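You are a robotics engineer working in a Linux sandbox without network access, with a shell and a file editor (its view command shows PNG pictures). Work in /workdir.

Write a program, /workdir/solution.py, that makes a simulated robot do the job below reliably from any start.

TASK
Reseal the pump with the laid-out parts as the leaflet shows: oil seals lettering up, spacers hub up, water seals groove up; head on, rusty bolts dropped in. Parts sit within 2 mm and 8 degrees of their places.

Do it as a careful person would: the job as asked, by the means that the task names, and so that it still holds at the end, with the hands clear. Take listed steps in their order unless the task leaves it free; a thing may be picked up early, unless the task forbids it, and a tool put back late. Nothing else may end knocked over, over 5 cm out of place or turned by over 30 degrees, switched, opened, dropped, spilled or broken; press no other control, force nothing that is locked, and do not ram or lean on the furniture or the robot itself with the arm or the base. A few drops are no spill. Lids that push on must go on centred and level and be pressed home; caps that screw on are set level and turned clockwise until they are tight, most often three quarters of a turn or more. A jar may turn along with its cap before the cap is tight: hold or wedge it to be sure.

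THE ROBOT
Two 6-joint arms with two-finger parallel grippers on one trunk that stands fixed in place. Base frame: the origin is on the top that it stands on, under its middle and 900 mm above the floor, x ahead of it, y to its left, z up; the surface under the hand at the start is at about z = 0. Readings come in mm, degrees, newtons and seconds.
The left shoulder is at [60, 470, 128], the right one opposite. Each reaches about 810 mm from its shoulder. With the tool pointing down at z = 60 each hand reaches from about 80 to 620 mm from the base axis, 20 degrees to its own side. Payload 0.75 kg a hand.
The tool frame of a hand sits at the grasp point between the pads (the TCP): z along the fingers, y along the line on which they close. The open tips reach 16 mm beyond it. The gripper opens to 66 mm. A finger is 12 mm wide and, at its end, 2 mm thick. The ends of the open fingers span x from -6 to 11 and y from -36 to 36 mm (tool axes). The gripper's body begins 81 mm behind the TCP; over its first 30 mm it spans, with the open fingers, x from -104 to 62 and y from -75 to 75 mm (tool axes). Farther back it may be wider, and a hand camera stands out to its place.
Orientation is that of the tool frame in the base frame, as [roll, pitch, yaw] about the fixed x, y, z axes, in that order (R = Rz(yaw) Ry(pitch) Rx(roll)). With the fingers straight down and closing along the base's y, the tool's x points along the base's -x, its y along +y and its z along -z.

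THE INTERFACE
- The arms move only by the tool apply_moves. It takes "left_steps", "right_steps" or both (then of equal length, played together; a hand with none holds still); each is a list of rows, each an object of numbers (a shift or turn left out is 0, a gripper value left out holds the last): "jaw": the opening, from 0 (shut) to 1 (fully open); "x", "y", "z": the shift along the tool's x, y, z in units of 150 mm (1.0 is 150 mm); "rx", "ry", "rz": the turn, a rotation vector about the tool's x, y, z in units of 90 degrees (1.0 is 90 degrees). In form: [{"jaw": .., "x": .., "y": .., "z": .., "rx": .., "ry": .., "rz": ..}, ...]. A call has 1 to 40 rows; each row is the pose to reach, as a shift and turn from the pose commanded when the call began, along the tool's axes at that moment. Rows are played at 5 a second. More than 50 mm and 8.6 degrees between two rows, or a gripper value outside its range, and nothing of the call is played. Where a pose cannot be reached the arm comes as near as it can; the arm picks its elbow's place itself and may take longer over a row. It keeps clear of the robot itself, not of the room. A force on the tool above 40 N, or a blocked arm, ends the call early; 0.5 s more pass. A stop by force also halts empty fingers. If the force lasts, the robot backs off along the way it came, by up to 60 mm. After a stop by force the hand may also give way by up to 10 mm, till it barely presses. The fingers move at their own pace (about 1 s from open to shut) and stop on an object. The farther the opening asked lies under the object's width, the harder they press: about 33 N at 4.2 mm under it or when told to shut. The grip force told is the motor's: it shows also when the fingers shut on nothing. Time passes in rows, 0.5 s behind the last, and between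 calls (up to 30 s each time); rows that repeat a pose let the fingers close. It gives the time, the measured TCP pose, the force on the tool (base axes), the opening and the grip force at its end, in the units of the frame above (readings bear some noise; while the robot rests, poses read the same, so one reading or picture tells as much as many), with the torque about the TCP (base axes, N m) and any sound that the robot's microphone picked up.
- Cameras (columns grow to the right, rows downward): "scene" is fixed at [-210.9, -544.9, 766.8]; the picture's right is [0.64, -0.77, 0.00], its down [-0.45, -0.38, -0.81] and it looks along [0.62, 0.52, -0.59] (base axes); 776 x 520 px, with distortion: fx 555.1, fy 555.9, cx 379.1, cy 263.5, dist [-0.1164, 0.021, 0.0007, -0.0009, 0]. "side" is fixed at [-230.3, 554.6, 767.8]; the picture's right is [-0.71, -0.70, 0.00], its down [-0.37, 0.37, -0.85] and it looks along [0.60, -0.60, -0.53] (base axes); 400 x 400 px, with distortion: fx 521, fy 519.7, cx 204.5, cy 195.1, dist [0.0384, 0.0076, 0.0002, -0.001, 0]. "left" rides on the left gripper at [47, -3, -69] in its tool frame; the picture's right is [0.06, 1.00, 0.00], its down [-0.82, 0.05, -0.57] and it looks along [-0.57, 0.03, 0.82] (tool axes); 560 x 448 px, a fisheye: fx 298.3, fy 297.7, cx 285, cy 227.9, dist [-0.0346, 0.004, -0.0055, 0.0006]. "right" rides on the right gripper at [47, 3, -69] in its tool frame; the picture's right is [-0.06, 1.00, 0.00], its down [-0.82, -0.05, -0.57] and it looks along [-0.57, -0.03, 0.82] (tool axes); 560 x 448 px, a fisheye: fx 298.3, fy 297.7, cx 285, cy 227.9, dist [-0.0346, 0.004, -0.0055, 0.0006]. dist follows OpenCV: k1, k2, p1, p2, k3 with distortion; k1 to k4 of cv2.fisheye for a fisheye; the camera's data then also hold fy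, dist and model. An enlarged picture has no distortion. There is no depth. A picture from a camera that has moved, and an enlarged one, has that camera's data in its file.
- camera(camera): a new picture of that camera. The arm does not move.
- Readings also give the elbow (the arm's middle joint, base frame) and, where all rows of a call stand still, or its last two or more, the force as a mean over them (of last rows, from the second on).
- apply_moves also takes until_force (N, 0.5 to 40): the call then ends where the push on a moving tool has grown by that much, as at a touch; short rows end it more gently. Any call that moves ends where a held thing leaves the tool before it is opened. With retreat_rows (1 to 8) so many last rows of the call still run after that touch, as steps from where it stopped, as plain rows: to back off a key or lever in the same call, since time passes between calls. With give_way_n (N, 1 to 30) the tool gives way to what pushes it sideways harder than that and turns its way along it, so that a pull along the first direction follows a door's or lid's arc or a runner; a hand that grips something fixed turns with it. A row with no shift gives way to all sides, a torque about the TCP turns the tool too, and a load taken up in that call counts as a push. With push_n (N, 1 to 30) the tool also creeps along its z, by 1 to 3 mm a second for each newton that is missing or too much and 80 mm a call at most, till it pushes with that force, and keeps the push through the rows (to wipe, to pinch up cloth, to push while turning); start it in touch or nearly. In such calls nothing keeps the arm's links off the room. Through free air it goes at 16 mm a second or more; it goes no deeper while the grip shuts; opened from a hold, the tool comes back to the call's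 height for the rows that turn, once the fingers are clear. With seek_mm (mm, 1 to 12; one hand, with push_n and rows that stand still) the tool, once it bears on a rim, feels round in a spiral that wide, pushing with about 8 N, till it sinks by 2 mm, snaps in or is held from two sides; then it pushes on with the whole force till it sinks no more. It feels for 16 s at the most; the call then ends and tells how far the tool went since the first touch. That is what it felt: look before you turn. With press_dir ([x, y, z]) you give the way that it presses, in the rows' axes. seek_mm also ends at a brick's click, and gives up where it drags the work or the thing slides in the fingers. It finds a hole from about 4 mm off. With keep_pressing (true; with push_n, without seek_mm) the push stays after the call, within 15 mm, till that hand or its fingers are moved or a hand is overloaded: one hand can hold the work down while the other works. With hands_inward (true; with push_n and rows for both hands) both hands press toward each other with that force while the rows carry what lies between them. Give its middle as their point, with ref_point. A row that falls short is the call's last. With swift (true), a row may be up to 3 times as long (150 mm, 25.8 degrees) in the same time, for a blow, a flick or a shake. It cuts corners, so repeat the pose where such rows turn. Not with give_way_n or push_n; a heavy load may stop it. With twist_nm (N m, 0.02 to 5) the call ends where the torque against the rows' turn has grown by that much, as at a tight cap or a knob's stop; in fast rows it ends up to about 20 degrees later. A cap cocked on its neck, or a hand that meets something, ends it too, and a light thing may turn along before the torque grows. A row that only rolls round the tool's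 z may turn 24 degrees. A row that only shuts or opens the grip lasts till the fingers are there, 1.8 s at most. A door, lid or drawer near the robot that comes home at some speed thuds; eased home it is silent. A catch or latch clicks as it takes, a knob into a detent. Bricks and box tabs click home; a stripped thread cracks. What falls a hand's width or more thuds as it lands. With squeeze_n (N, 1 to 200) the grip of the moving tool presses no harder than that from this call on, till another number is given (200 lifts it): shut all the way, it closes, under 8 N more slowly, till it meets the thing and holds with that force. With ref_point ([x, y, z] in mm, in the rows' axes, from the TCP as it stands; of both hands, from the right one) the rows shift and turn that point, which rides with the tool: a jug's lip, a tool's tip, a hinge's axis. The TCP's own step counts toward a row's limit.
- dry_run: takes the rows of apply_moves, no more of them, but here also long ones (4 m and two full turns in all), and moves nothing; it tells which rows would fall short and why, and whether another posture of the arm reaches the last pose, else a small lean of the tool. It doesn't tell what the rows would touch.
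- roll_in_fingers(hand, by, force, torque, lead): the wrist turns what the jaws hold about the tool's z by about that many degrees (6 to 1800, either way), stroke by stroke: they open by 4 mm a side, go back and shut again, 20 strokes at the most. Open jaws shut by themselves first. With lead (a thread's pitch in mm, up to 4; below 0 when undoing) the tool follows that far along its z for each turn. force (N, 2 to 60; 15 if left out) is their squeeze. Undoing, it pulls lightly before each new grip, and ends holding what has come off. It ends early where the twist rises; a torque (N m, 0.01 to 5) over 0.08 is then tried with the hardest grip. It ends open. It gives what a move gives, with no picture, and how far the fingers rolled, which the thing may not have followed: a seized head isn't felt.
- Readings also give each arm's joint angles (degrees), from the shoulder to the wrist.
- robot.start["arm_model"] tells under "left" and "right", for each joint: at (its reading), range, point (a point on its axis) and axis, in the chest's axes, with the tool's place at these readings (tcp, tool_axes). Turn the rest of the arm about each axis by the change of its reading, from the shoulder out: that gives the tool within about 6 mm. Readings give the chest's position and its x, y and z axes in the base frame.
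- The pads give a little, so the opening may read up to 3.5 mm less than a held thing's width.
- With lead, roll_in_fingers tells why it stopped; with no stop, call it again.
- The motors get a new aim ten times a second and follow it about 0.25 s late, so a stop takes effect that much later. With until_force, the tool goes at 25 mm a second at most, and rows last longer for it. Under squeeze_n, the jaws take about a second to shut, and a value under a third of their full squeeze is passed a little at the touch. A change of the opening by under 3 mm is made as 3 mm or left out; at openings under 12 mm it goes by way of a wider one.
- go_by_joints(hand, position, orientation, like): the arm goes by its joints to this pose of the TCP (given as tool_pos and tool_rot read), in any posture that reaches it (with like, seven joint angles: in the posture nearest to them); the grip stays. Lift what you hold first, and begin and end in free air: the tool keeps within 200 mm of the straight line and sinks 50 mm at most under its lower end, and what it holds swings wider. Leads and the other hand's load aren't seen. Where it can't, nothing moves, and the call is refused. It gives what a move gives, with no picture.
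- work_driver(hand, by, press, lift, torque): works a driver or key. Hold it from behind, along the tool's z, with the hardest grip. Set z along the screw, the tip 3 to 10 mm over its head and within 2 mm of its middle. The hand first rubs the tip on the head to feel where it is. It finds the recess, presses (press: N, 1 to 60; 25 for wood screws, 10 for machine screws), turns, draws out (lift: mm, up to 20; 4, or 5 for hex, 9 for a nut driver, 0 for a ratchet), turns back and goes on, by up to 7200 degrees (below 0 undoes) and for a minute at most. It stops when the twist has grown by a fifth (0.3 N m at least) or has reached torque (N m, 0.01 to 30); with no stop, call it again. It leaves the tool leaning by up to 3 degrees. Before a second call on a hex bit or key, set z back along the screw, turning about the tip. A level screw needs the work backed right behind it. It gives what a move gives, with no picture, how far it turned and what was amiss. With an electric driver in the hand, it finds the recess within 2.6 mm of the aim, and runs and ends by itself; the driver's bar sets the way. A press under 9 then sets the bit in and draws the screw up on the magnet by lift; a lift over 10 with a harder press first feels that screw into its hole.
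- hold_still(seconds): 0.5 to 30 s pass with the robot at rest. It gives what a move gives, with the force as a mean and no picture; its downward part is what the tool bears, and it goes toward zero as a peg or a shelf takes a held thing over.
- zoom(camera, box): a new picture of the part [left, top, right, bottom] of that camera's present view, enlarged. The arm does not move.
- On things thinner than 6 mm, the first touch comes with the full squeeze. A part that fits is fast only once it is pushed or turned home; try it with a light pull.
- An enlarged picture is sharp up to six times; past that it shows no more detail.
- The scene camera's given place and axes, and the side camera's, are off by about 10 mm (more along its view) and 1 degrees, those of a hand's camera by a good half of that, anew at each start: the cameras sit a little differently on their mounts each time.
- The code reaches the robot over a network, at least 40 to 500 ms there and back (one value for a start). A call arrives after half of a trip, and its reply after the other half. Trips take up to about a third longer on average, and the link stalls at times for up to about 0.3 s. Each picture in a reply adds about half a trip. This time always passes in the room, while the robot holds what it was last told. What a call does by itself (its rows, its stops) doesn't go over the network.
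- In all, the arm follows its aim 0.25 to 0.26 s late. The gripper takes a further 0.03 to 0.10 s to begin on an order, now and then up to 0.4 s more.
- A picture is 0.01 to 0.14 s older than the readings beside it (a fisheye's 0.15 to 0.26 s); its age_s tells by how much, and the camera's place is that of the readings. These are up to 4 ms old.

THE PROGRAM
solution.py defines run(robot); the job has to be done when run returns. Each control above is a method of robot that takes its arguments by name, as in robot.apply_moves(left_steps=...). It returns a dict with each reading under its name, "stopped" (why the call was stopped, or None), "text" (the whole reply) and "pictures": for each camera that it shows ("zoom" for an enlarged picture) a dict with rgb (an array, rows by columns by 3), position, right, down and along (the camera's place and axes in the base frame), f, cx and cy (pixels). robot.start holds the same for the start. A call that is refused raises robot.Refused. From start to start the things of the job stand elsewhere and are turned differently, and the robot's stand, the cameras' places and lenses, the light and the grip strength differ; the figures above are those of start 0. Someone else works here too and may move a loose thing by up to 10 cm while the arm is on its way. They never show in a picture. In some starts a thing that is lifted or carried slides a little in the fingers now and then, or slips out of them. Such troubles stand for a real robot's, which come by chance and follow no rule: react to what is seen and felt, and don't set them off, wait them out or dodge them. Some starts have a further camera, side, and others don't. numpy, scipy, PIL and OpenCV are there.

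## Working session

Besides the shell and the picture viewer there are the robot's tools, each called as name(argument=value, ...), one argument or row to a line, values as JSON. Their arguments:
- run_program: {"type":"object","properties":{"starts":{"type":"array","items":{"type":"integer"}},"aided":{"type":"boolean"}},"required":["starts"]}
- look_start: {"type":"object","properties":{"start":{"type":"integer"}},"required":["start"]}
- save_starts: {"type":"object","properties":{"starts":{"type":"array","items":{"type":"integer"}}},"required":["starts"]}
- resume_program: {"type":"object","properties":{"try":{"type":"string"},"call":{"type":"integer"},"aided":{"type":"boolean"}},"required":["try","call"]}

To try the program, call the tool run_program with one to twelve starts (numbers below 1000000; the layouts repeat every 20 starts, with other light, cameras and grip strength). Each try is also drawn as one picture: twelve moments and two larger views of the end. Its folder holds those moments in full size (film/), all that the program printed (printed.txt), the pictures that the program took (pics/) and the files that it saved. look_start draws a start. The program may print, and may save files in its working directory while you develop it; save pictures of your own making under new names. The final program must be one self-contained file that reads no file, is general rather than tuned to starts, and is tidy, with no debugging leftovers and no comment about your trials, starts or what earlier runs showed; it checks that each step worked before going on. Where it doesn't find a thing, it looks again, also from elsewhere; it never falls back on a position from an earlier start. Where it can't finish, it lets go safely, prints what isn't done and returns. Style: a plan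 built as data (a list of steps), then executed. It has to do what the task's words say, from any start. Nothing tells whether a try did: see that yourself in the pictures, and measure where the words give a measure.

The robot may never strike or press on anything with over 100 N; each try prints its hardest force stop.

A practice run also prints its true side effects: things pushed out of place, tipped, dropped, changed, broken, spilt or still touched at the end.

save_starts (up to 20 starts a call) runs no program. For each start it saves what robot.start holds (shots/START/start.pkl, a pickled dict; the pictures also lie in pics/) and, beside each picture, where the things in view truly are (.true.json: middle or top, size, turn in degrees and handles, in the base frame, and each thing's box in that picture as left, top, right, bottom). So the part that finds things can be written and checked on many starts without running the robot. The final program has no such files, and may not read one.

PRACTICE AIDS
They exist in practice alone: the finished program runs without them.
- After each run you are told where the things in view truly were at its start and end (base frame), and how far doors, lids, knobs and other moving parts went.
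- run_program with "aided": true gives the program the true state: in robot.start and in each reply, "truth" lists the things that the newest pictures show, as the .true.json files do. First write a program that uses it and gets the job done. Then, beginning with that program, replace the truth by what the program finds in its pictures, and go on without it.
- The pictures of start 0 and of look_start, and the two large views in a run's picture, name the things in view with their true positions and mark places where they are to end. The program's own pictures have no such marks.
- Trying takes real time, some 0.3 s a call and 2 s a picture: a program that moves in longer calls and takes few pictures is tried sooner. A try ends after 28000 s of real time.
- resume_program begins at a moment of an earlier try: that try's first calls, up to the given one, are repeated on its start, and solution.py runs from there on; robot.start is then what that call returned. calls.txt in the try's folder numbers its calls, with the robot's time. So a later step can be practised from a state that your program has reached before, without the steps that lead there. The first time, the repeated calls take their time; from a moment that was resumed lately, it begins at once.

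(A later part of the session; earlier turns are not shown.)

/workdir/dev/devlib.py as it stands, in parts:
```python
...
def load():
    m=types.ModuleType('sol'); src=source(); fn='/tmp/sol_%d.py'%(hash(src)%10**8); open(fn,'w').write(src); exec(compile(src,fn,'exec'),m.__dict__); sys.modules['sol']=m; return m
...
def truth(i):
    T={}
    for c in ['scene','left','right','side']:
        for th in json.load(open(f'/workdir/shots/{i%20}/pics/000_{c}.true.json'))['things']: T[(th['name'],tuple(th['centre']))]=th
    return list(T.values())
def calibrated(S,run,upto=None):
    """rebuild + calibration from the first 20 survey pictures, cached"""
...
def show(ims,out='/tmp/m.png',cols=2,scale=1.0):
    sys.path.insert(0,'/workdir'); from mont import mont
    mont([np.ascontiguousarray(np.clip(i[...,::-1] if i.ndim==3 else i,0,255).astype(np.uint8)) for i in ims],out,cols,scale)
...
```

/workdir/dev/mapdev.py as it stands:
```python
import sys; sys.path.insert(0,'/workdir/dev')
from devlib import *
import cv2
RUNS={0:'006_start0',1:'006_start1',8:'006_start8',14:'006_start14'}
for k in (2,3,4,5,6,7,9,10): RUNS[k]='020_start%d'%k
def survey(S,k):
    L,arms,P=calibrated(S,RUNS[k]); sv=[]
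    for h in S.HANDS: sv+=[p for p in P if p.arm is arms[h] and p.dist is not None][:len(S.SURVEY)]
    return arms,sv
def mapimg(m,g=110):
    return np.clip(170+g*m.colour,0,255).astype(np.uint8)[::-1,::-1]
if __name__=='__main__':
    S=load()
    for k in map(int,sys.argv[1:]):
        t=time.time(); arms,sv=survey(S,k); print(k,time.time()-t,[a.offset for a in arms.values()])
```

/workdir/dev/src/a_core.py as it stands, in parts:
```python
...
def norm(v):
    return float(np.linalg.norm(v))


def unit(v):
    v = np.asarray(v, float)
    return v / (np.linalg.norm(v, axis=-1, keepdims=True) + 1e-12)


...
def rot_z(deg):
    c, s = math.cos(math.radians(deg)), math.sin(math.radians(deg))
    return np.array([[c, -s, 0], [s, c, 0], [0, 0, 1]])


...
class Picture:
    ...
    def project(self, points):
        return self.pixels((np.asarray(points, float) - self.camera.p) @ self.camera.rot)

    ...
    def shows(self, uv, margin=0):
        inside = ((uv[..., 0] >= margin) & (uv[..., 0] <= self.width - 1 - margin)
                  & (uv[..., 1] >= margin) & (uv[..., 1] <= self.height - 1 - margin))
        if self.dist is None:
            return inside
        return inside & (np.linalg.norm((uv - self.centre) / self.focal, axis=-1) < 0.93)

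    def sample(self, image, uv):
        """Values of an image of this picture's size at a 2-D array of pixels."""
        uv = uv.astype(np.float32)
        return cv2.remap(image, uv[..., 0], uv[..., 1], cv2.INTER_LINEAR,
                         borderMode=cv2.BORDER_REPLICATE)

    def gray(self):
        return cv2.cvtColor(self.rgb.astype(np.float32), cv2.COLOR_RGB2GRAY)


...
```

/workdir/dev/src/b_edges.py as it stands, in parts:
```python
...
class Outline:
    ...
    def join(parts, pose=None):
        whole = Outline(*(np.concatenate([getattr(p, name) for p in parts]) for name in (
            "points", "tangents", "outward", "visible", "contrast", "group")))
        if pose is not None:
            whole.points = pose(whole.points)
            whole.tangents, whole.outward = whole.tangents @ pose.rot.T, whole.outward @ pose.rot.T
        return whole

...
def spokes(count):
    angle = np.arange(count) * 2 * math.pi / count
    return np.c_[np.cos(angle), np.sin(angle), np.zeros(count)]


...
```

View /tmp/a.png

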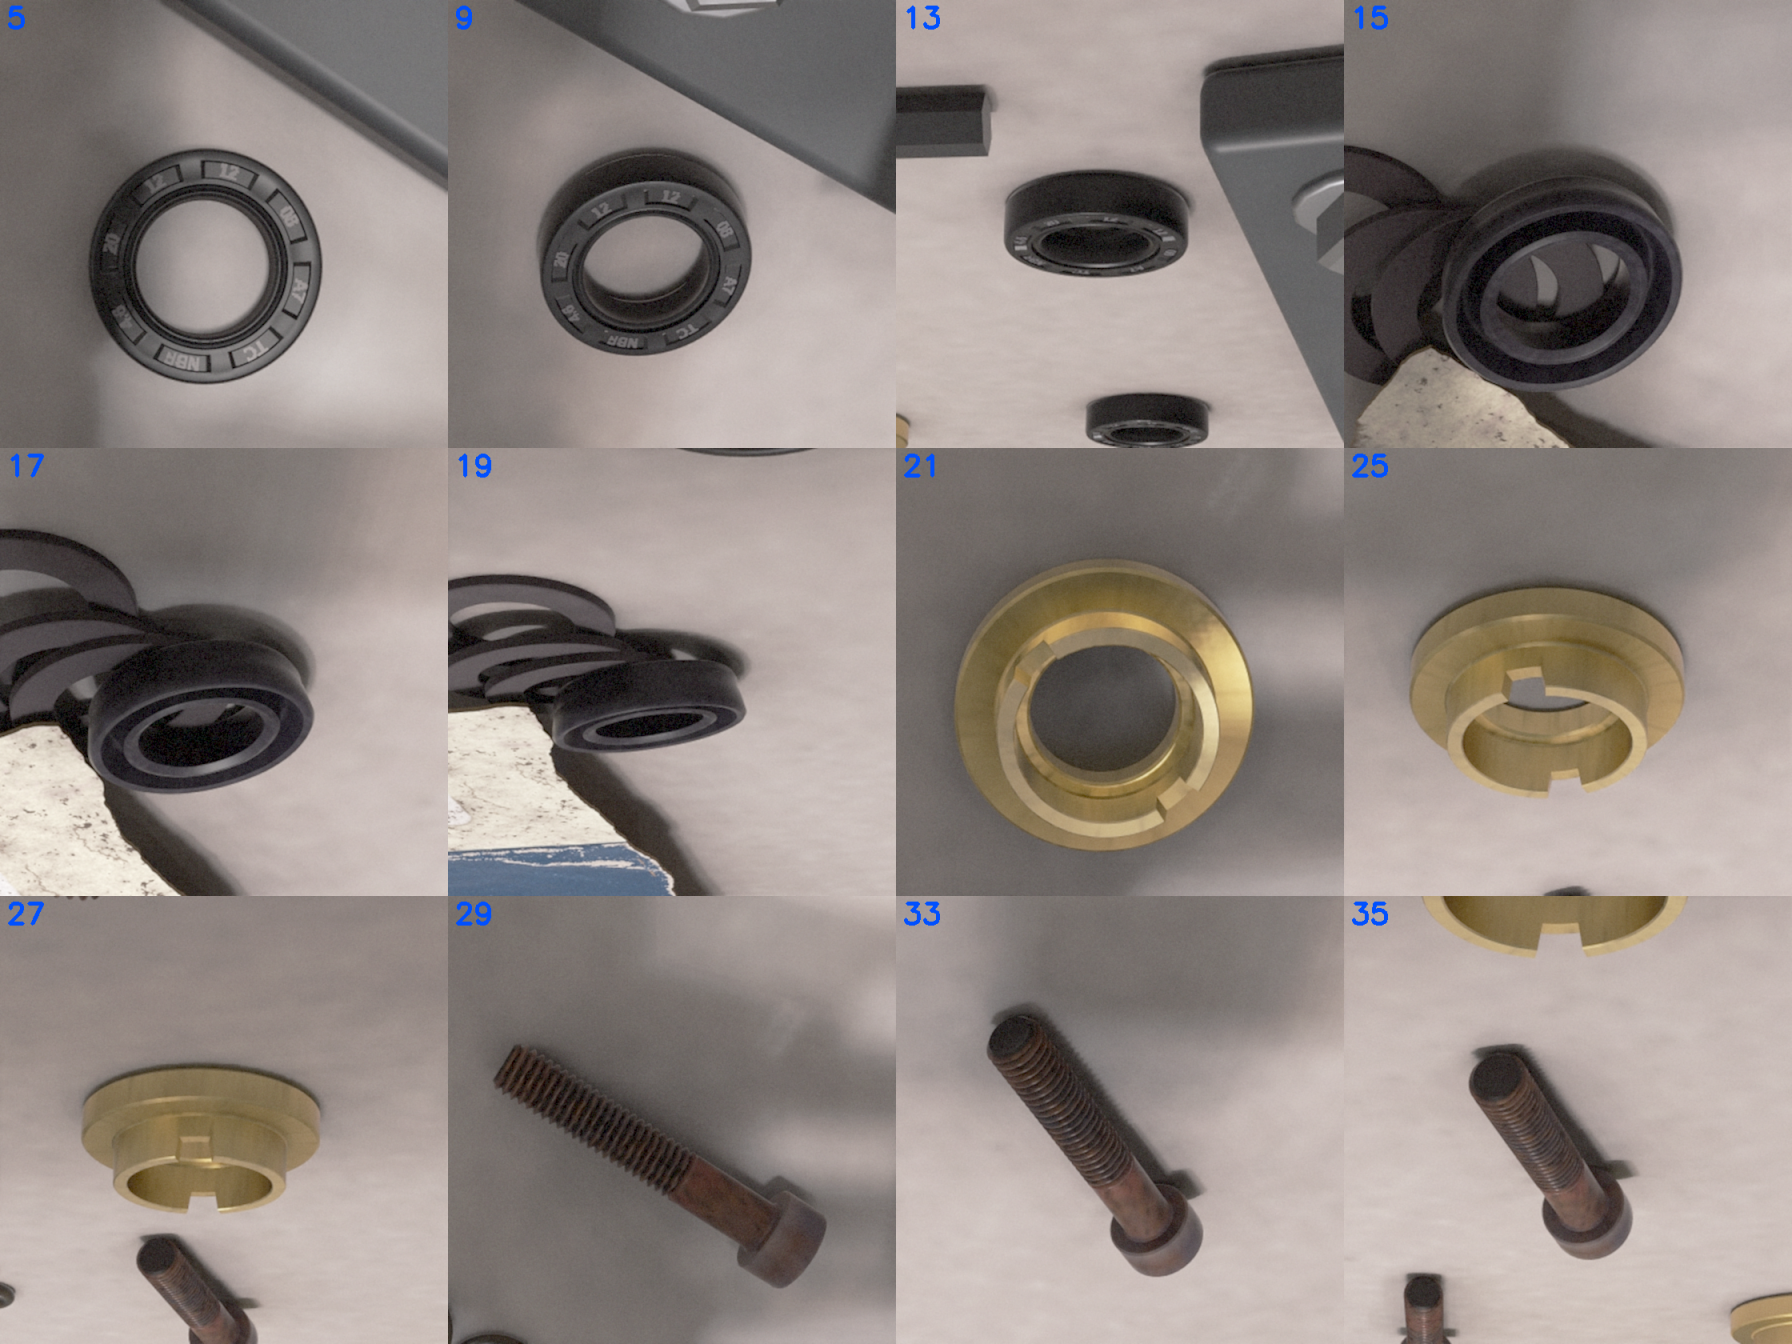

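View /tmp/m.png

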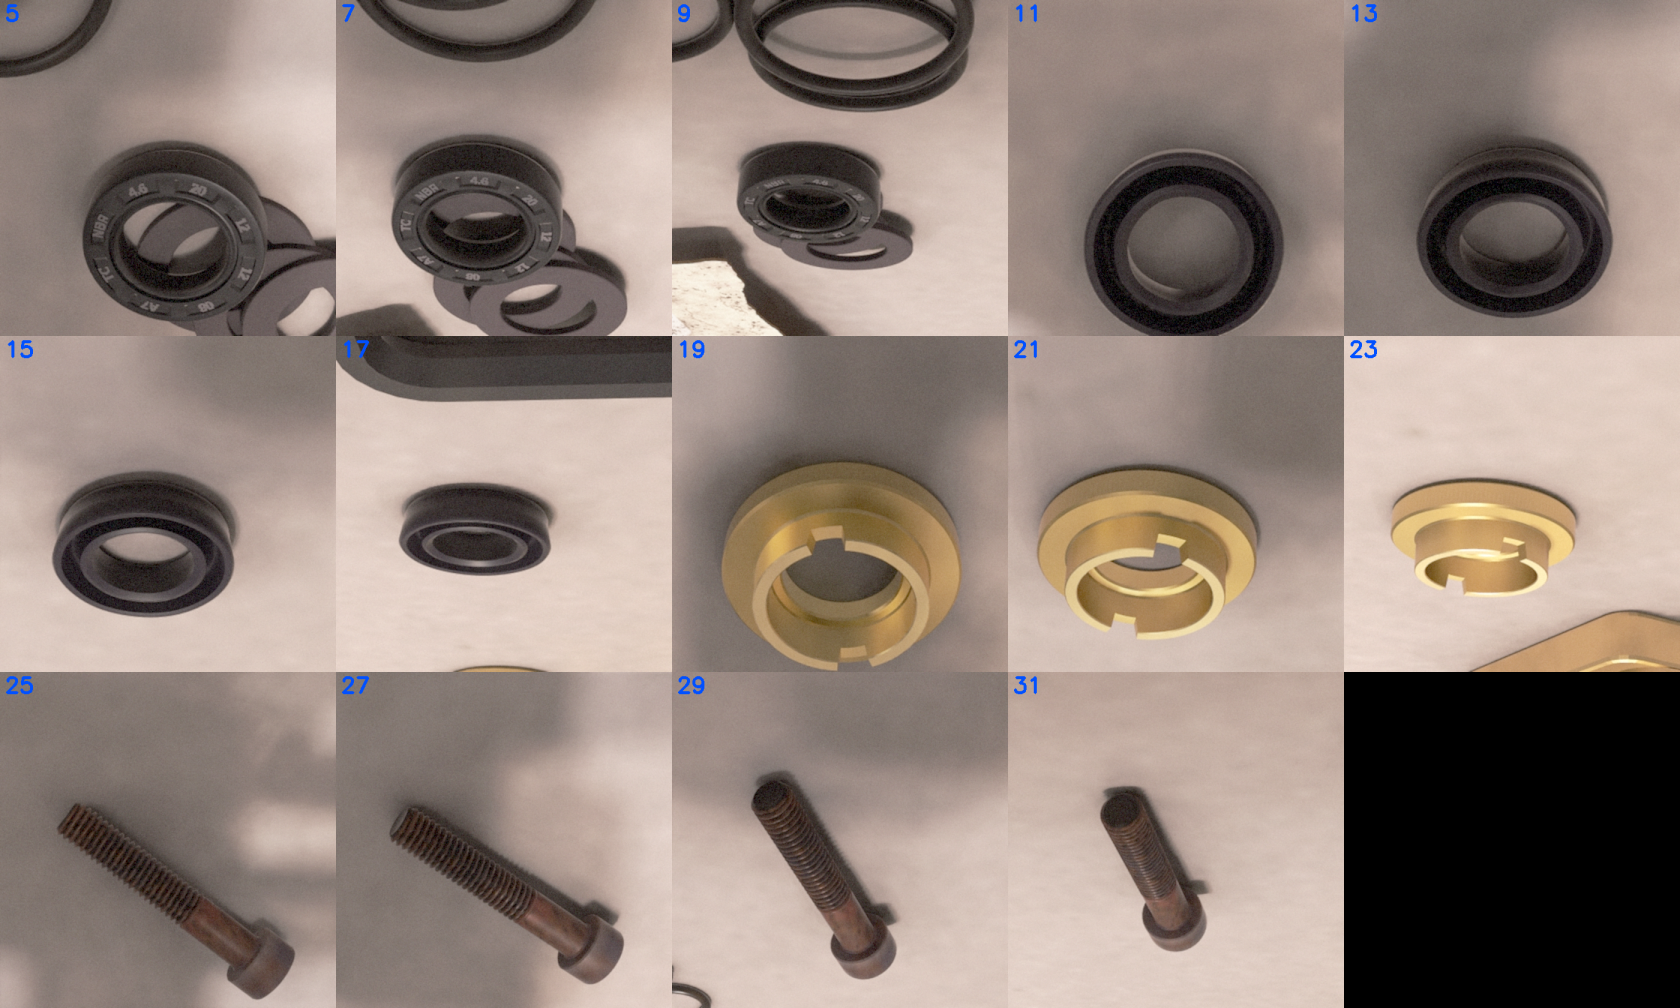

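```bash
cd /workdir; for r in 011_start0 012_start0; do echo == $r; grep -E "RESULT|=====|OFF|jaw [0-9]" runs/$r/out.txt | cut -c1-170 | head -64; done
```

```text
== 011_start0
[2] ===== oil seal
[10] in hand [ 1.61  0.66 16.98  1.27  0.35] 0.48 [0.19 0.06 0.31 0.58 0.63] jaw 19.6
[29] OFF [0. 0. 0.] now [ 1.75 -0.02 -0.05] [-1.7, 1.5, 3.9]
[32] in hand [ 1.46  0.72 17.17 -0.73 -0.3 ] 0.65 [0.2  0.06 0.31 0.54 0.59] jaw 19.6
[32] RESULT oil seal (0, 0, 0) ok
[51] OFF [0.6 0.  0. ] now [ 1.66 -0.8  -0.61] [-3.9, 3.2, 1.1]
[54] in hand [ 1.29  0.71 17.53 -0.18  0.03] 0.6 [0.19 0.05 0.3  0.57 0.53] jaw 19.6
[54] RESULT oil seal (0.6, 0, 0) ok
[73] OFF [-0.6  0.   0. ] now [-0.61  0.48 -1.47] [-8.3, 7.6, -0.5]
[76] in hand [ 1.23  0.72 17.58 -0.54 -0.02] 0.52 [0.2  0.05 0.31 0.6  0.58] jaw 19.6
[76] RESULT oil seal (-0.6, 0, 0) ok
[81] OFF [0.  0.6 0. ] now [-0.36  1.02 -1.58] [-4.4, 4.4, 5.4]
[84] in hand [ 1.28  0.71 17.5   0.16  0.02] 0.54 [0.2  0.06 0.32 0.59 0.63] jaw 19.6
[84] RESULT oil seal (0, 0.6, 0) ok
[90] OFF [ 0.  -0.6  0. ] now [ 0.16 -0.87 -1.98] [-3.0, 2.3, 2.8]
[93] in hand [ 1.25  0.71 17.54 -0.14  0.09] 0.61 [0.2  0.05 0.31 0.57 0.58] jaw 19.6
[93] RESULT oil seal (0, -0.6, 0) ok
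[111] OFF [1.1 0.  0. ] now [ 1.93 -1.06 -0.88] [0.2, -1.9, 4.8]
[114] in hand [ 1.21  0.72 17.61 -0.2   0.13] 0.54 [0.2  0.06 0.32 0.62 0.55] jaw 19.6
[114] RESULT oil seal (1.1, 0, 0) ok
[133] OFF [-1.1  0.   0. ] now [-0.29 -0.43 -2.06] [-5.2, 3.9, 3.4]
[136] in hand [ 1.24  0.71 17.51 -0.15 -0.15] 0.55 [0.19 0.05 0.3  0.56 0.57] jaw 19.6
[136] RESULT oil seal (-1.1, 0, 0) ok
[155] OFF [0.  1.1 0. ] now [ 0.6   1.05 -1.52] [-8.6, 8.9, 0.2]
[158] in hand [ 1.24  0.71 17.53 -0.19  0.35] 0.53 [0.2  0.05 0.31 0.61 0.58] jaw 19.4
[158] RESULT oil seal (0, 1.1, 0) ok
[167] OFF [ 0.  -1.1  0. ] now [ 0.71 -1.58 -1.27] [-4.2, 2.4, 3.5]
[170] in hand [ 1.24  0.71 17.53  0.1  -0.2 ] 0.55 [0.2  0.05 0.32 0.58 0.57] jaw 19.4
[170] RESULT oil seal (0, -1.1, 0) ok
[174] ===== spacer
[182] in hand [ 4.67  0.65 22.15 -1.12 -0.75] 0.64 [0.1  0.04 0.17 0.24 0.3 ] jaw 17.7
[189] OFF [0. 0. 0.] now [ 0.13 -0.34 -2.43] [-3.3, 4.1, 0.0]
[192] in hand [ 4.58  0.65 22.35 -0.25  0.02] 0.69 [0.08 0.03 0.15 0.2  0.27] jaw 17.7
[192] RESULT spacer (0, 0, 0) ok
[198] OFF [0.6 0.  0. ] now [ 1.08 -0.58 -0.75] [0.2, 0.5, 3.8]
[201] in hand [ 4.61  0.65 22.27  0.01  0.03] 0.7 [0.09 0.03 0.16 0.2  0.27] jaw 17.7
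[201] RESULT spacer (0.6, 0, 0) ok
[212] OFF [-0.6  0.   0. ] now [-0.53 -0.48 -0.77] [1.2, -0.6, 4.4]
[215] in hand [ 4.6   0.66 22.29  0.01 -0.07] 0.7 [0.09 0.03 0.16 0.2  0.27] jaw 17.7
[215] RESULT spacer (-0.6, 0, 0) ok
[222] OFF [0.  0.6 0. ] now [ 0.72  1.84 -1.72] [-7.1, 7.2, 2.5]
[225] in hand [ 5.02  0.34 21.7   2.57  1.83] 0.34 [0.16 0.06 0.28 0.47 0.49] jaw 17.7
[225] RESULT spacer (0, 0.6, 0) moved
[238] in hand [ 3.12  0.41 20.84  0.52 -1.06] 0.21 [0.21 0.07 0.34 0.66 0.58] jaw 17.7
[244] OFF [ 0.  -0.6  0. ] now [ 0.96 -0.39 -1.47] [-4.4, 4.7, 2.0]
[247] in hand [ 2.46  0.65 22.1  -1.19 -0.27] 0.27 [0.17 0.06 0.3  0.49 0.6 ] jaw 17.7
[247] RESULT spacer (0, -0.6, 0) moved
[258] in hand [ 3.18  0.62 21.92 -1.02  0.22] 0.67 [0.09 0.03 0.16 0.23 0.3 ] jaw 17.7
[267] OFF [1.1 0.  0. ] now [ 0.16  0.06 -2.99] [-2.0, 1.6, 1.5]
[270] in hand [ 3.16  0.6  21.92 -0.33  0.09] 0.71 [0.09 0.03 0.16 0.2  0.28] jaw 17.7
[270] RESULT spacer (1.1, 0, 0) ok
[282] OFF [-1.1  0.   0. ] now [-0.18 -0.14 -4.31] [-6.6, 7.3, -1.2]
[285] in hand [ 3.15  0.61 21.94 -0.03 -0.06] 0.69 [0.09 0.03 0.16 0.2  0.28] jaw 17.7
[285] RESULT spacer (-1.1, 0, 0) ok
[304] OFF [0.  1.1 0. ] now [ 1.69  0.73 -0.51] [1.6, -1.0, 6.4]
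[307] in hand [ 3.06  0.58 21.86 -0.91  0.29] 0.69 [0.09 0.03 0.16 0.21 0.28] jaw 17.7
[307] RESULT spacer (0, 1.1, 0) ok
[324] OFF [ 0.  -1.1  0. ] now [ 0.68 -1.76 -1.24] [-1.2, 0.3, 3.7]
[327] in hand [ 3.1   0.57 21.81  0.18  0.08] 0.7 [0.08 0.03 0.15 0.2  0.28] jaw 17.7
[327] RESULT spacer (0, -1.1, 0) ok
[331] ===== water seal
[339] in hand [ 3.46 -0.03 15.72 -1.72 -0.  ] 0.25 [0.28 0.09 0.47 0.6  0.74] jaw 18.2
[349] OFF [0. 0. 0.] now [-0.18 -0.39  0.57] [-2.3, 2.4, 5.2]
[352] in hand [ 3.11 -0.01 15.16 -0.57 -2.3 ] 0.26 [0.39 0.13 0.62 0.83 0.75] jaw 18.2
== 012_start0
[2] ===== oil seal
[14] in hand [ 2.08  0.44 14.65 -9.9  -1.65] 0.48 [0.22 0.06 0.33 0.65 0.75] jaw 19.4
[23] in hand [ 2.    0.46 14.83 -0.08  0.02] 0.46 [0.19 0.05 0.3  0.55 0.66] jaw 19.4
[23] RESULT oil seal [0. 0. 0.] end [ 0.12  0.73 -0.88] tilt 0.1 slid [-0.08  0.02  0.19]
[29] in hand [ 2.09  0.45 14.85  1.07  0.1 ] 0.47 [0.21 0.06 0.34 0.57 0.65] jaw 19.4
[29] RESULT oil seal [1. 0. 0.] end [-0.2   0.41 -1.26] tilt 1.1 slid [ 0.09 -0.01  0.02]
[36] in hand [ 2.09  0.46 14.88  0.13  0.06] 0.46 [0.21 0.06 0.33 0.59 0.72] jaw 19.4
[36] RESULT oil seal [-1.  0.  0.] end [-0.02  0.33 -0.63] tilt 0.1 slid [-0.    0.01  0.03]
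[42] in hand [ 2.1   0.45 14.89  0.08 -0.15] 0.44 [0.22 0.05 0.34 0.6  0.7 ] jaw 19.4
[42] RESULT oil seal [0. 1. 0.] end [-0.09  0.59 -1.65] tilt 0.2 slid [ 0.01 -0.01  0.02]
[52] in hand [ 2.13  0.46 14.85  0.02  0.22] 0.46 [0.2  0.05 0.31 0.58 0.7 ] jaw 19.4
[52] RESULT oil seal [ 0. -1.  0.] end [ 0.19 -0.99 -0.21] tilt 0.2 slid [ 0.04  0.01 -0.04]
[61] in hand [ 2.16  0.45 14.83  0.05  0.01] 0.47 [0.2  0.06 0.31 0.56 0.71] jaw 19.4
[61] RESULT oil seal [0. 0. 1.] end [ 0.17  0.71 -1.43] tilt 0.1 slid [ 0.02 -0.02 -0.02]
[67] in hand [ 2.15  0.45 14.87 -0.07 -0.09] 0.49 [0.21 0.05 0.33 0.57 0.68] jaw 19.4
[67] RESULT oil seal [ 0.  0. -1.] end [ 0.2   0.75 -1.7 ] tilt 0.1 slid [-0.01  0.01  0.04]
[75] in hand [ 2.14  0.46 14.9  -0.04 -0.23] 0.48 [0.2  0.05 0.32 0.57 0.64] jaw 19.4
[75] RESULT oil seal [0. 0. 0.] end [-0.02  0.73 -1.62] tilt 0.2 slid [-0.01  0.01  0.03]
[79] ===== spacer
[87] in hand [ 4.    0.65 20.96 -1.02  0.21] 0.69 [0.09 0.03 0.16 0.23 0.28] jaw 17.7
[93] in hand [ 3.99  0.66 20.9  -0.1  -0.02] 0.68 [0.09 0.03 0.15 0.21 0.27] jaw 17.7
[93] RESULT spacer [0. 0. 0.] end [-0.19 -0.44 -5.47] tilt 0.1 slid [-0.    0.01 -0.07]
[101] in hand [ 3.99  0.65 20.86 -0.24 -0.01] 0.67 [0.09 0.04 0.16 0.22 0.29] jaw 17.7
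[101] RESULT spacer [1. 0. 0.] end [ 0.18 -0.1  -6.29] tilt 0.2 slid [-0.   -0.01 -0.04]
[108] in hand [ 3.87  0.66 20.91 -0.9  -0.03] 0.68 [0.09 0.04 0.16 0.21 0.28] jaw 17.7
[108] RESULT spacer [-1.  0.  0.] end [-0.3   0.05 -6.93] tilt 0.9 slid [-0.12  0.    0.04]
[116] in hand [ 3.72  0.66 20.86 -1.38  0.04] 0.69 [0.09 0.04 0.16 0.23 0.29] jaw 17.7
[116] RESULT spacer [0. 1. 0.] end [ 0.78 -0.03 -6.12] tilt 1.4 slid [-0.15  0.   -0.04]
[123] in hand [ 3.77  0.65 20.78  0.03  0.06] 0.69 [0.08 0.03 0.15 0.22 0.29] jaw 17.7
[123] RESULT spacer [ 0. -1.  0.] end [-0.16 -0.95 -7.07] tilt 0.1 slid [ 0.05 -0.02 -0.08]
[133] in hand [ 3.7   0.65 20.79 -0.55  0.  ] 0.69 [0.08 0.04 0.15 0.23 0.3 ] jaw 17.7
[133] RESULT spacer [0. 0. 1.] end [-0.21  0.4  -6.1 ] tilt 0.6 slid [-0.07  0.    0.01]
[140] in hand [ 3.7   0.64 20.79 -0.09  0.01] 0.69 [0.08 0.03 0.15 0.25 0.3 ] jaw 17.7
[140] RESULT spacer [ 0.  0. -1.] end [-0.46  0.02 -6.58] tilt 0.1 slid [-0.   -0.01 -0.  ]
[148] in hand [ 3.47  0.68 20.92 -1.51 -0.15] 0.66 [0.09 0.04 0.16 0.26 0.31] jaw 17.7
[148] RESULT spacer [0. 0. 0.] end [ 0.63  0.1  -6.77] tilt 1.5 slid [-0.23  0.04  0.12]
[152] ===== water seal
[159] jaw 20.0 19.9 0.9
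[161] in hand [ 1.45  0.35 16.14 -0.82  2.27] 0.33 [0.38 0.08 0.57 0.75 0.8 ] jaw 19.9
[169] in hand [ 0.53  0.46 16.07 -1.08 -2.58] 0.38 [0.31 0.11 0.49 0.54 0.75] jaw 20.6
[169] RESULT water seal [0. 0. 0.] end [-0.04  0.14 -3.47] tilt 2.8 slid [-0.92  0.11 -0.08]
[175] in hand [ 0.41  0.56 15.57 -5.62 -0.93] 0.28 [0.35 0.1  0.48 0.91 0.82] jaw 20.6
[175] RESULT water seal [1. 0. 0.] end [ 1.53  0.33 -2.57] tilt 5.7 slid [-0.12  0.09 -0.49]
[182] in hand [ 0.22  0.44 15.71  0.11  1.95] 0.26 [0.36 0.12 0.52 0.98 1.03] jaw 20.6
[182] RESULT water seal [-1.  0.  0.] end [ 0.15  0.59 -5.54] tilt 2.0 slid [-0.2  -0.12  0.13]
[188] in hand [-0.04  0.68 14.71 -4.75 -0.12] 0.26 [0.33 0.08 0.42 1.04 0.87] jaw 20.6
[188] RESULT water seal [0. 1. 0.] end [-0.2   1.01 -4.  ] tilt 4.8 slid [-0.26  0.24 -1.  ]
[196] in hand [-0.48  0.79 13.88 -3.08  0.55] 0.44 [0.21 0.06 0.32 0.77 0.6 ] jaw 20.6
[196] RESULT water seal [ 0. -1.  0.] end [ 0.69  0.08 -2.42] tilt 3.1 slid [-0.44  0.11 -0.83]
[203] in hand [-0.44  0.78 13.85  0.73  0.32] 0.47 [0.23 0.06 0.34 0.72 0.54] jaw 20.6
[203] RESULT water seal [0. 0. 1.] end [ 0.51 -0.24 -4.16] tilt 0.8 slid [ 0.04 -0.01 -0.03]
[209] in hand [-0.5   0.77 13.85  0.94 -0.51] 0.4 [0.24 0.06 0.36 0.8  0.65] jaw 20.6
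[209] RESULT water seal [ 0.  0. -1.] end [ 0.27 -0.32 -5.66] tilt 1.1 slid [-0.06 -0.01 -0.  ]
[216] in hand [-0.7   0.75 14.06  0.57 -0.77] 0.52 [0.24 0.06 0.35 0.53 0.57] jaw 20.6
[216] RESULT water seal [0. 0. 0.] end [ 0.17 -0.11 -6.35] tilt 1.0 slid [-0.2  -0.01  0.21]
```

```bash
cd /workdir; cat > dev/src/d_map.py <<'E'
# ---------------------------------------------------------------- the map of the bench

def peaks(score, least, apart):
    """Indices of the local maxima of a score, the best first."""
    tops = np.argwhere((score == ndimage.maximum_filter(score, 5)) & (score > least))
    kept = []
    for top in tops[np.argsort(-score[tuple(tops.T)])][:400]:
        if all(norm(top - other) > apart for other in kept):
            kept.append(top)
    return kept


def shifted_image(image, offset):
    """The image's values at each pixel plus an offset (row, column)."""
    move = np.float32([[1, 0, -offset[1]], [0, 1, -offset[0]]])
    return cv2.warpAffine(image, move, image.shape[::-1], borderMode=cv2.BORDER_REPLICATE)


def round_about(image, radius, rank):
    """Of 16 values on a circle round each pixel, the one of this rank."""
    values = np.array([shifted_image(image, radius * spoke) for spoke in spokes(16)])
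    return np.partition(values, rank, axis=0)[rank]


def box_kernel(half_length, half_width, yaw, reach):
    x, y = np.mgrid[-reach:reach + 1, -reach:reach + 1]
    along, across = (np.dstack([x, y]) @ rot_z(yaw)[:2, :2]).transpose(2, 0, 1)
    return np.float32(np.clip(half_length + 0.5 - np.abs(along), 0, 1) * np.clip(half_width + 0.5 - np.abs(across), 0, 1))


class Map:
    """The bench top from above, a pixel a millimetre, as the median of hand-camera pictures."""

    LOW, HIGH = vec(90, -400), vec(680, 480)

    def __init__(self, pictures, z=3.0, low=LOW, high=HIGH):
        self.low = np.floor(low)
        x, y = np.mgrid[self.low[0]:high[0], self.low[1]:high[1]]
        grid = np.dstack([x, y, np.full_like(x, z)])
        layers = np.full((len(pictures),) + x.shape + (3,), np.inf, np.float16)
        self.views = np.zeros(x.shape, int)
        for layer, picture in zip(layers, pictures):
            uv, sight = picture.project(grid), grid - picture.camera.p
            seen = (picture.shows(uv) & (unit(sight)[..., 2] < -0.6)
                    & (picture.sample(picture.arm.open_view, uv) > 0))
            if seen.sum() > 500:
                values = np.log(picture.sample(picture.rgb, uv)[seen] + 8.0)
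                layer[seen] = values - np.median(values, 0)
                self.views += seen
        layers.sort(0)
        middle = [np.take_along_axis(layers, k[None, ..., None], 0)[0].astype(np.float32)
                  for k in (np.maximum(self.views - 1, 0) // 2, self.views // 2)]
        self.colour = np.nan_to_num(np.mean(middle, 0), posinf=0)
        self.dark = -self.colour.mean(2)
        self.yellow = cv2.GaussianBlur(self.colour[..., 1] - self.colour[..., 2], (0, 0), 1)

    def place(self, index):
        return np.r_[self.low + index, 0]

    def rings(self, image, wall, outside, least):
        score = round_about(image, wall, 3) - round_about(image, outside, 9)
        return [(self.place(i), score[tuple(i)]) for i in peaks(score, least, 14)]

    def seals(self):
        """Places and scores of what may be seals, the likeliest first."""
        return self.rings(cv2.GaussianBlur(self.dark, (0, 0), 0.8), 8.2, 13.5, 0.3)

    def spacers(self):
        return self.rings(self.yellow, 10.0, 17.0, 0.08)

    def bolts(self):
        """Middles, scores and headings (either way) of what may be bolts."""
        dark = cv2.GaussianBlur(self.dark, (0, 0), 1.0)
        best, way = np.zeros_like(dark), np.zeros_like(dark)
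        for yaw in range(0, 180, 6):
            along, across = rot_z(yaw).T[:2]
            ridge = dark - np.maximum(shifted_image(dark, 8 * across), shifted_image(dark, -8 * across))
            line = np.sort([shifted_image(ridge, s * along) for s in np.linspace(-16, 16, 9)], 0)[:6].mean(0)
            beyond = np.maximum(*(np.minimum(shifted_image(ridge, 25 * s), shifted_image(ridge, 31 * s))
                                  for s in (along, -along)))
            score = line - 0.7 * np.maximum(beyond, 0)
            way[score > best] = yaw
            best = np.maximum(best, score)
        return [(self.place(i), best[tuple(i)], way[tuple(i)]) for i in peaks(best, 0.25, 18)]

    def rectangle(self, image, length, width, yaws):
        """Middle, heading and score of the rectangle that stands out most from what is round it."""
        small, best = cv2.resize(image, None, fx=0.5, fy=0.5, interpolation=cv2.INTER_AREA), (None, 0, 0)
        reach = int(math.hypot(length, width) / 4) + 8
        for yaw in yaws:
            inner, outer = (box_kernel(length / 4 + k, width / 4 + k, yaw, reach) for k in (0, 5))
            score = cv2.filter2D(small, -1, inner / inner.sum() - (outer - inner) / (outer - inner).sum())
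            top = np.unravel_index(score.argmax(), score.shape)
            if score[top] > best[2]:
                best = (self.place(2 * np.array(top) + 0.5), yaw, float(score[top]))
        return best

    def head(self):
        return self.rectangle(np.clip(self.yellow, 0, 0.3) / 0.3, 58, 132, range(-90, 90, 3))

    def pump(self):
        return self.rectangle(np.clip(self.dark - 0.25, 0, 0.4) / 0.4, 130, 190, range(-30, 31, 3))
E
cat > dev/t_map.py <<'E'
import sys; sys.path.insert(0,'/workdir/dev')
from mapdev import *
S=load()
for k in (map(int,sys.argv[1:]) if sys.argv[1:] else sorted(RUNS)):
    arms,sv=survey(S,k); t=time.time(); m=S.Map(sv); T=truth(k)
    def tag(p,key):
        c=[(S.norm(np.array(t['centre'][:2])-p[:2]),t) for t in T if key in t['name']]
        if not c: return '?'
        d,t=min(c,key=lambda x:x[0]); return '%.0f'%d if d<8 else 'X(%d,%d)'%tuple(p[:2])
    print('==',k,'head',m.head(),[(t['centre'],t['yaw']) for t in T if 'head' in t['name']],'pump',m.pump())
    print(' seals',' '.join('%.2f:%s'%(s,tag(p,'seal')) for p,s in m.seals()[:10]))
    print(' spac ',' '.join('%.2f:%s'%(s,tag(p,'spacer')) for p,s in m.spacers()[:6]))
    print(' bolts',' '.join('%.2f:%s'%(s,tag(p,'bolt')) for p,s,w in m.bolts()[:8]),'%.1fs'%(time.time()-t))
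E
python dev/t_map.py
```

```text
== 0 head (array([548.5, -31.5,   0. ]), 81, 0.6887376308441162) [([550.0, -29.0, 24.0], -9.0)] pump (array([388.5, 206.5,   0. ]), 0, 0.6304535865783691)
 seals 1.51:2 1.40:3 1.24:3 1.16:3 1.16:4 1.14:3 0.90:X(432,392) 0.67:X(328,-99) 0.58:X(625,296) 0.56:X(379,346)
 spac  0.44:3 0.44:3 0.35:2 0.15:X(622,-20)
 bolts 1.22:1 1.21:3 0.98:4 0.94:3 0.91:2 0.85:X(303,63) 0.80:X(279,67) 0.80:X(325,79) 4.5s
== 1 head (array([566.5,  68.5,   0. ]), -48, 0.6904387474060059) [([561.0, 75.0, 24.0], 42.0)] pump (array([394.5, 204.5,   0. ]), 0, 0.6155037879943848)
 seals 1.72:6 1.56:6 1.33:7 1.22:4 1.22:4 1.16:7 0.84:X(443,394) 0.72:X(344,-85) 0.58:X(386,346) 0.51:X(460,351)
 spac  0.46:7 0.40:7 0.27:6 0.23:X(633,93)
 bolts 1.31:7 1.28:4 1.16:6 1.00:6 0.94:X(444,350) 0.91:X(292,64) 0.86:X(329,77) 0.86:5 4.4s
== 2 head (array([548.5, -21.5,   0. ]), 60, 0.7238829731941223) [([544.0, -20.0, 24.0], -31.0)] pump (array([390.5, 210.5,   0. ]), 0, 0.6017014384269714)
 seals 1.45:3 1.43:2 1.39:1 1.23:1 1.22:1 1.09:X(440,399) 0.88:X(338,-81) 0.79:1 0.68:X(634,299) 0.60:X(380,354)
 spac  0.42:2 0.39:2 0.31:2 0.20:X(610,-37)
 bolts 1.20:1 1.19:3 1.04:1 0.98:3 0.91:X(326,82) 0.91:X(273,71) 0.89:X(609,175) 0.89:1 4.2s
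== 3 head (array([476.5,  50.5,   0. ]), -60, 0.6968461871147156) [([482.0, 50.0, 24.0], 30.0)] pump (array([384.5, 210.5,   0. ]), 0, 0.6272141337394714)
 seals 1.56:X(456,-223) 1.30:7 1.26:6 1.05:6 1.01:5 0.97:6 0.68:X(326,-80) 0.53:X(619,297) 0.49:X(374,352) 0.42:X(618,185)
 spac  0.42:X(529,-102) 0.33:7 0.26:X(447,-283) 0.11:X(542,66)
 bolts 1.04:X(366,18) 1.00:X(402,-42) 0.94:4 0.91:7 0.85:X(290,67) 0.83:6 0.82:X(262,72) 0.74:X(319,82) 4.1s
== 4 head (array([484.5,  38.5,   0. ]), -90, 0.6843421459197998) [([490.0, 40.0, 24.0], 0.0)] pump (array([386.5, 256.5,   0. ]), 0, 0.6031937599182129)
 seals 1.19:4 1.18:4 1.12:4 1.12:5 0.88:7 0.86:7 0.79:X(328,-32) 0.57:X(621,348) 0.51:X(620,236) 0.39:X(360,367)
 spac  0.33:6 0.24:4 0.22:8 0.11:X(551,18) 0.11:X(557,72) 0.10:X(546,58)
 bolts 0.93:5 0.93:4 0.91:3 0.89:5 0.82:X(591,354) 0.82:X(563,354) 0.81:4 0.69:X(455,-59) 4.1s
== 5 head (array([546.5, -39.5,   0. ]), 84, 0.6744452714920044) [([541.0, -42.0, 24.0], 173.0)] pump (array([394.5, 208.5,   0. ]), 0, 0.621030330657959)
 seals 1.83:6 1.74:5 1.64:6 1.28:6 1.23:5 1.23:6 0.99:X(341,-81) 0.93:X(326,-82) 0.65:X(631,300) 0.63:X(387,359)
 spac  0.51:5 0.45:5 0.31:7 0.15:X(618,-26)
 bolts 1.40:3 1.34:4 1.12:7 1.08:7 0.97:X(275,71) 0.97:6 0.96:X(307,66) 0.94:X(253,75) 4.2s
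== 6 head (array([546.5,   4.5,   0. ]), 9, 0.6464035511016846) [([548.0, 14.0, 24.0], -80.0)] pump (array([392.5, 202.5,   0. ]), 0, 0.5788502097129822)
 seals 1.62:7 1.43:4 1.42:8 1.26:6 1.25:7 1.04:4 0.90:X(332,-86) 0.64:X(384,348) 0.49:X(640,454) 0.46:X(629,176)
 spac  0.46:4 0.43:4 0.33:7 0.11:X(576,59)
 bolts 1.35:X(447,-69) 1.32:7 1.26:6 1.22:6 1.13:2 1.00:X(608,168) 0.95:X(301,60) 0.83:X(248,71) 4.3s
== 7 head (array([538.5,  48.5,   0. ]), -12, 0.6901752352714539) [([543.0, 47.0, 24.0], 80.0)] pump (array([382.5, 210.5,   0. ]), 0, 0.6480550765991211)
 seals 1.42:6 1.26:5 1.10:6 1.04:5 0.96:5 0.89:4 0.70:X(329,-81) 0.62:X(621,301) 0.60:X(620,184) 0.40:X(428,400)
 spac  0.43:6 0.43:4 0.34:6
 bolts 1.13:7 1.02:7 1.00:4 0.88:5 0.84:5 0.83:X(600,179) 0.75:X(245,75) 0.73:X(588,305) 4.4s
== 8 head (array([512.5, 108.5,   0. ]), -87, 0.7435653209686279) [([509.0, 113.0, 24.0], 2.0)] pump (array([394.5, 298.5,   0. ]), 0, 0.600989043712616)
 seals 1.54:6 1.44:6 1.37:6 0.99:4 0.96:6 0.92:5 0.72:X(337,13) 0.50:X(631,284) 0.48:X(632,396) 0.37:X(404,104)
 spac  0.37:6 0.33:X(405,105) 0.32:4 0.19:X(589,101)
 bolts 1.03:6 0.99:6 0.95:X(277,85) 0.92:6 0.92:6 0.87:X(301,160) 0.72:X(253,171) 0.69:X(329,174) 4.3s
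== 9 head (array([564.5,  54.5,   0. ]), -81, 0.742285966873169) [([561.0, 59.0, 24.0], -170.0)] pump (array([394.5, 206.5,   0. ]), 0, 0.5832409262657166)
 seals 1.45:5 1.38:3 1.38:2 1.34:4 1.25:4 1.24:4 0.87:X(334,-84) 0.56:X(634,295) 0.52:X(401,343) 0.49:X(632,178)
 spac  0.45:1 0.43:4 0.29:3
 bolts 1.26:2 1.18:3 1.04:X(611,173) 1.03:3 0.96:2 0.91:1 0.87:X(299,65) 0.86:X(251,74) 4.4s
== 10 head (array([522.5, -83.5,   0. ]), 87, 0.7119847536087036) [([527.0, -82.0, 24.0], -2.0)] pump (array([386.5, 158.5,   0. ]), 0, 0.6829469203948975)
 seals 1.64:4 1.41:4 1.28:3 1.26:4 1.13:4 1.04:4 0.78:X(330,-132) 0.42:X(623,246) 0.42:X(432,333) 0.41:X(623,132)
 spac  0.46:5 0.44:3 0.33:4 0.15:X(597,-68) 0.08:X(472,-90)
 bolts 1.22:5 1.22:4 1.07:2 1.02:4 0.91:3 0.91:X(254,35) 0.80:X(278,65) 0.68:X(625,225) 4.4s
== 14 head (array([540.5, 182.5,   0. ]), -87, 0.7234427332878113) [([543.0, 186.0, 24.0], -174.0)] pump (array([388.5, 306.5,   0. ]), 0, 0.5958628058433533)
 seals 1.53:3 1.33:4 1.29:2 1.26:3 1.24:3 1.23:3 0.81:X(331,16) 0.76:X(396,475) 0.52:X(631,403) 0.52:X(496,-378)
 spac  0.42:4 0.40:4 0.31:4 0.23:X(624,182)
 bolts 1.31:4 1.24:4 0.98:1 0.95:2 0.87:2 0.86:X(599,405) 0.85:X(323,180) 0.83:X(302,164) 4.2s
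```

```bash
cd /workdir; cat > /tmp/t.py <<'E'
import sys; sys.path.insert(0,'/workdir/dev')
from mapdev import *
S=load()
for k in sorted(RUNS):
    arms,sv=survey(S,k); X=pickle.load(open(f'/workdir/runs/{RUNS[k]}/cal.pkl','rb'))['X']
    m=S.Map(sv); red=cv2.GaussianBlur(m.colour[...,0]-m.colour[...,2],(0,0),1)
    s=''
    for p,sc,w in m.bolts()[:9]:
        pts=np.int32(p[:2]-m.low+np.linspace(-15,15,16)[:,None]*S.rot_z(w)[:2,0]); pts=np.clip(pts,0,np.array(red.shape)-1); s+=' %.2f/%.2f'%(sc,red[pts[:,0],pts[:,1]].mean())
    if X is None: print(k,'no X',s); continue
    X=X[(np.abs(X[:,2])<15)&(X[:,0]<650)&(np.abs(X[:,1])<450)]
    A=np.c_[np.ones(len(X)),(X[:,:2]-(380,0))/100]; w=np.ones(len(X)); c=np.array([np.percentile(X[:,2],30),0,0])
    for sc in (3,2,1,1,.7,.7,.7):
        e=X[:,2]-A@c; w=1/(1+(e/sc)**2)**2; c=np.linalg.solve(A.T@(w[:,None]*A),A.T@(w*X[:,2]))
    print(k,len(X),c,np.histogram(X[:,2]-A@c,np.arange(-4,13))[0],s)
E
python /tmp/t.py
```

```text
0 139 [ 6.39  2.   -1.3 ] [11  8  6 30 33 14 11  2  4  0  0  1  0  0  0  0]  1.22/0.27 1.21/0.18 0.98/0.23 0.94/0.14 0.91/0.27 0.85/-0.03 0.80/-0.03 0.80/-0.07 0.80/-0.04
1 162 [ 3.63  0.22 -0.24] [ 3  8 20 15 10 11  7 22 21 18  2  6  6  6  4  1]  1.31/0.30 1.28/0.24 1.16/0.17 1.00/0.25 0.94/-0.16 0.91/0.02 0.86/-0.07 0.86/0.30 0.85/-0.01
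2 142 [ 5.31  0.6  -0.63] [ 1  3 17 13 14  3  8 16 24 24  6 11  1  0  1  0]  1.20/0.12 1.19/0.25 1.04/0.17 0.98/0.20 0.91/-0.06 0.91/-0.02 0.89/-0.04 0.89/0.32 0.87/-0.04
3 184 [ 4.73  2.27 -0.9 ] [10  8 14 42 37 20 11  5  2  2  3  0  0  0  2  0]  1.04/0.21 1.00/0.24 0.94/0.23 0.91/0.16 0.85/-0.02 0.83/0.25 0.82/0.00 0.74/-0.01 0.69/-0.09
4 173 [ 3.9   2.89 -2.08] [ 9  8 12 43 46 12  5  7  7  2  1  0  0  1  0  1]  0.93/0.21 0.93/0.19 0.91/0.26 0.89/0.26 0.82/-0.12 0.82/-0.12 0.81/0.28 0.69/-0.31 0.69/-0.05
5 146 [ 2.72  1.39 -0.29] [ 1  5 11 20 14 14  4  6 16 22 13  6  7  4  0  0]  1.40/0.34 1.34/0.28 1.12/0.37 1.08/0.22 0.97/0.00 0.97/0.36 0.96/-0.02 0.94/-0.02 0.93/-0.02
6 156 [ 4.26  2.1  -2.13] [ 9 13 11 30 35 13 11  9  2  5  0  0  0  0  3  1]  1.35/0.33 1.32/0.23 1.26/0.28 1.22/0.17 1.13/0.35 1.00/-0.06 0.95/0.00 0.83/-0.02 0.82/-0.03
7 136 [ 1.75  0.43 -0.49] [ 1 14 10 11 10  8  8 20 20 11  4  5  4  2  5  1]  1.13/0.26 1.02/0.18 1.00/0.23 0.88/0.16 0.84/0.27 0.83/-0.07 0.75/-0.02 0.73/-0.13 0.73/-0.12
8 292 [ 5.01  2.92 -1.57] [14 11 23 76 80 17  2  8 10  3  0  0  0  0  1  1]  1.03/0.17 0.99/0.25 0.95/0.29 0.92/0.18 0.92/0.27 0.87/0.04 0.72/0.02 0.69/-0.05 0.68/-0.11
9 205 [ 5.26  2.35 -1.59] [20 12  5 21 41 39 20  7  7  4  1  2  0  0  0  1]  1.26/0.27 1.18/0.22 1.04/-0.09 1.03/0.27 0.96/0.15 0.91/0.28 0.87/-0.02 0.86/-0.05 0.78/-0.04
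10 159 [2.32 0.56 0.  ] [ 0  3 14 19 11  8  3  8 12 26 14 15 14  4  5  3]  1.22/0.24 1.22/0.30 1.07/0.27 1.02/0.14 0.91/0.25 0.91/-0.02 0.80/-0.05 0.68/-0.15 0.64/-0.09
14 222 [ 8.78  3.33 -1.57] [13 10 14 65 65 11  8  3  0  1  1  0  0  0  0  0]  1.31/0.31 1.24/0.26 0.98/0.28 0.95/0.15 0.87/0.29 0.86/-0.15 0.85/-0.01 0.83/0.02 0.76/0.04
```

```bash
cd /workdir; cat > /tmp/t.py <<'E'
import sys; sys.path.insert(0,'/workdir/dev')
from mapdev import *
S=load(); from sol import *
ims=[]
for run,n in (('014_start0',5),('014_start0',11),('014_start1',11),('014_start1',17),('014_start1',15),('014_start0',27)):
    L,arms,P=calibrated(S,run); p=[p for p in P if p.n==n][0]
    im=cv2.GaussianBlur(p.rgb,(0,0),0.7).astype(np.float32); g=p.gray(); ys,xs=np.nonzero((g<np.percentile(g,12)) if run+str(n)!='014_start027' else (p.rgb[...,1].astype(int)-p.rgb[...,2]>25))
    cx,cy=int(np.median(xs)),int(np.median(ys)); cx=np.clip(cx,180,380); cy=np.clip(cy,180,380)
    crop=im[cy-180:cy+180,cx-180:cx+180]; top=70 if n!=27 else 200
    ims.append(cv2.resize(255*np.clip(crop/top,0,1)**0.6,None,fx=1.8,fy=1.8,interpolation=cv2.INTER_CUBIC))
show(ims,cols=3)
E
python /tmp/t.py
```

```text
(no output)
```

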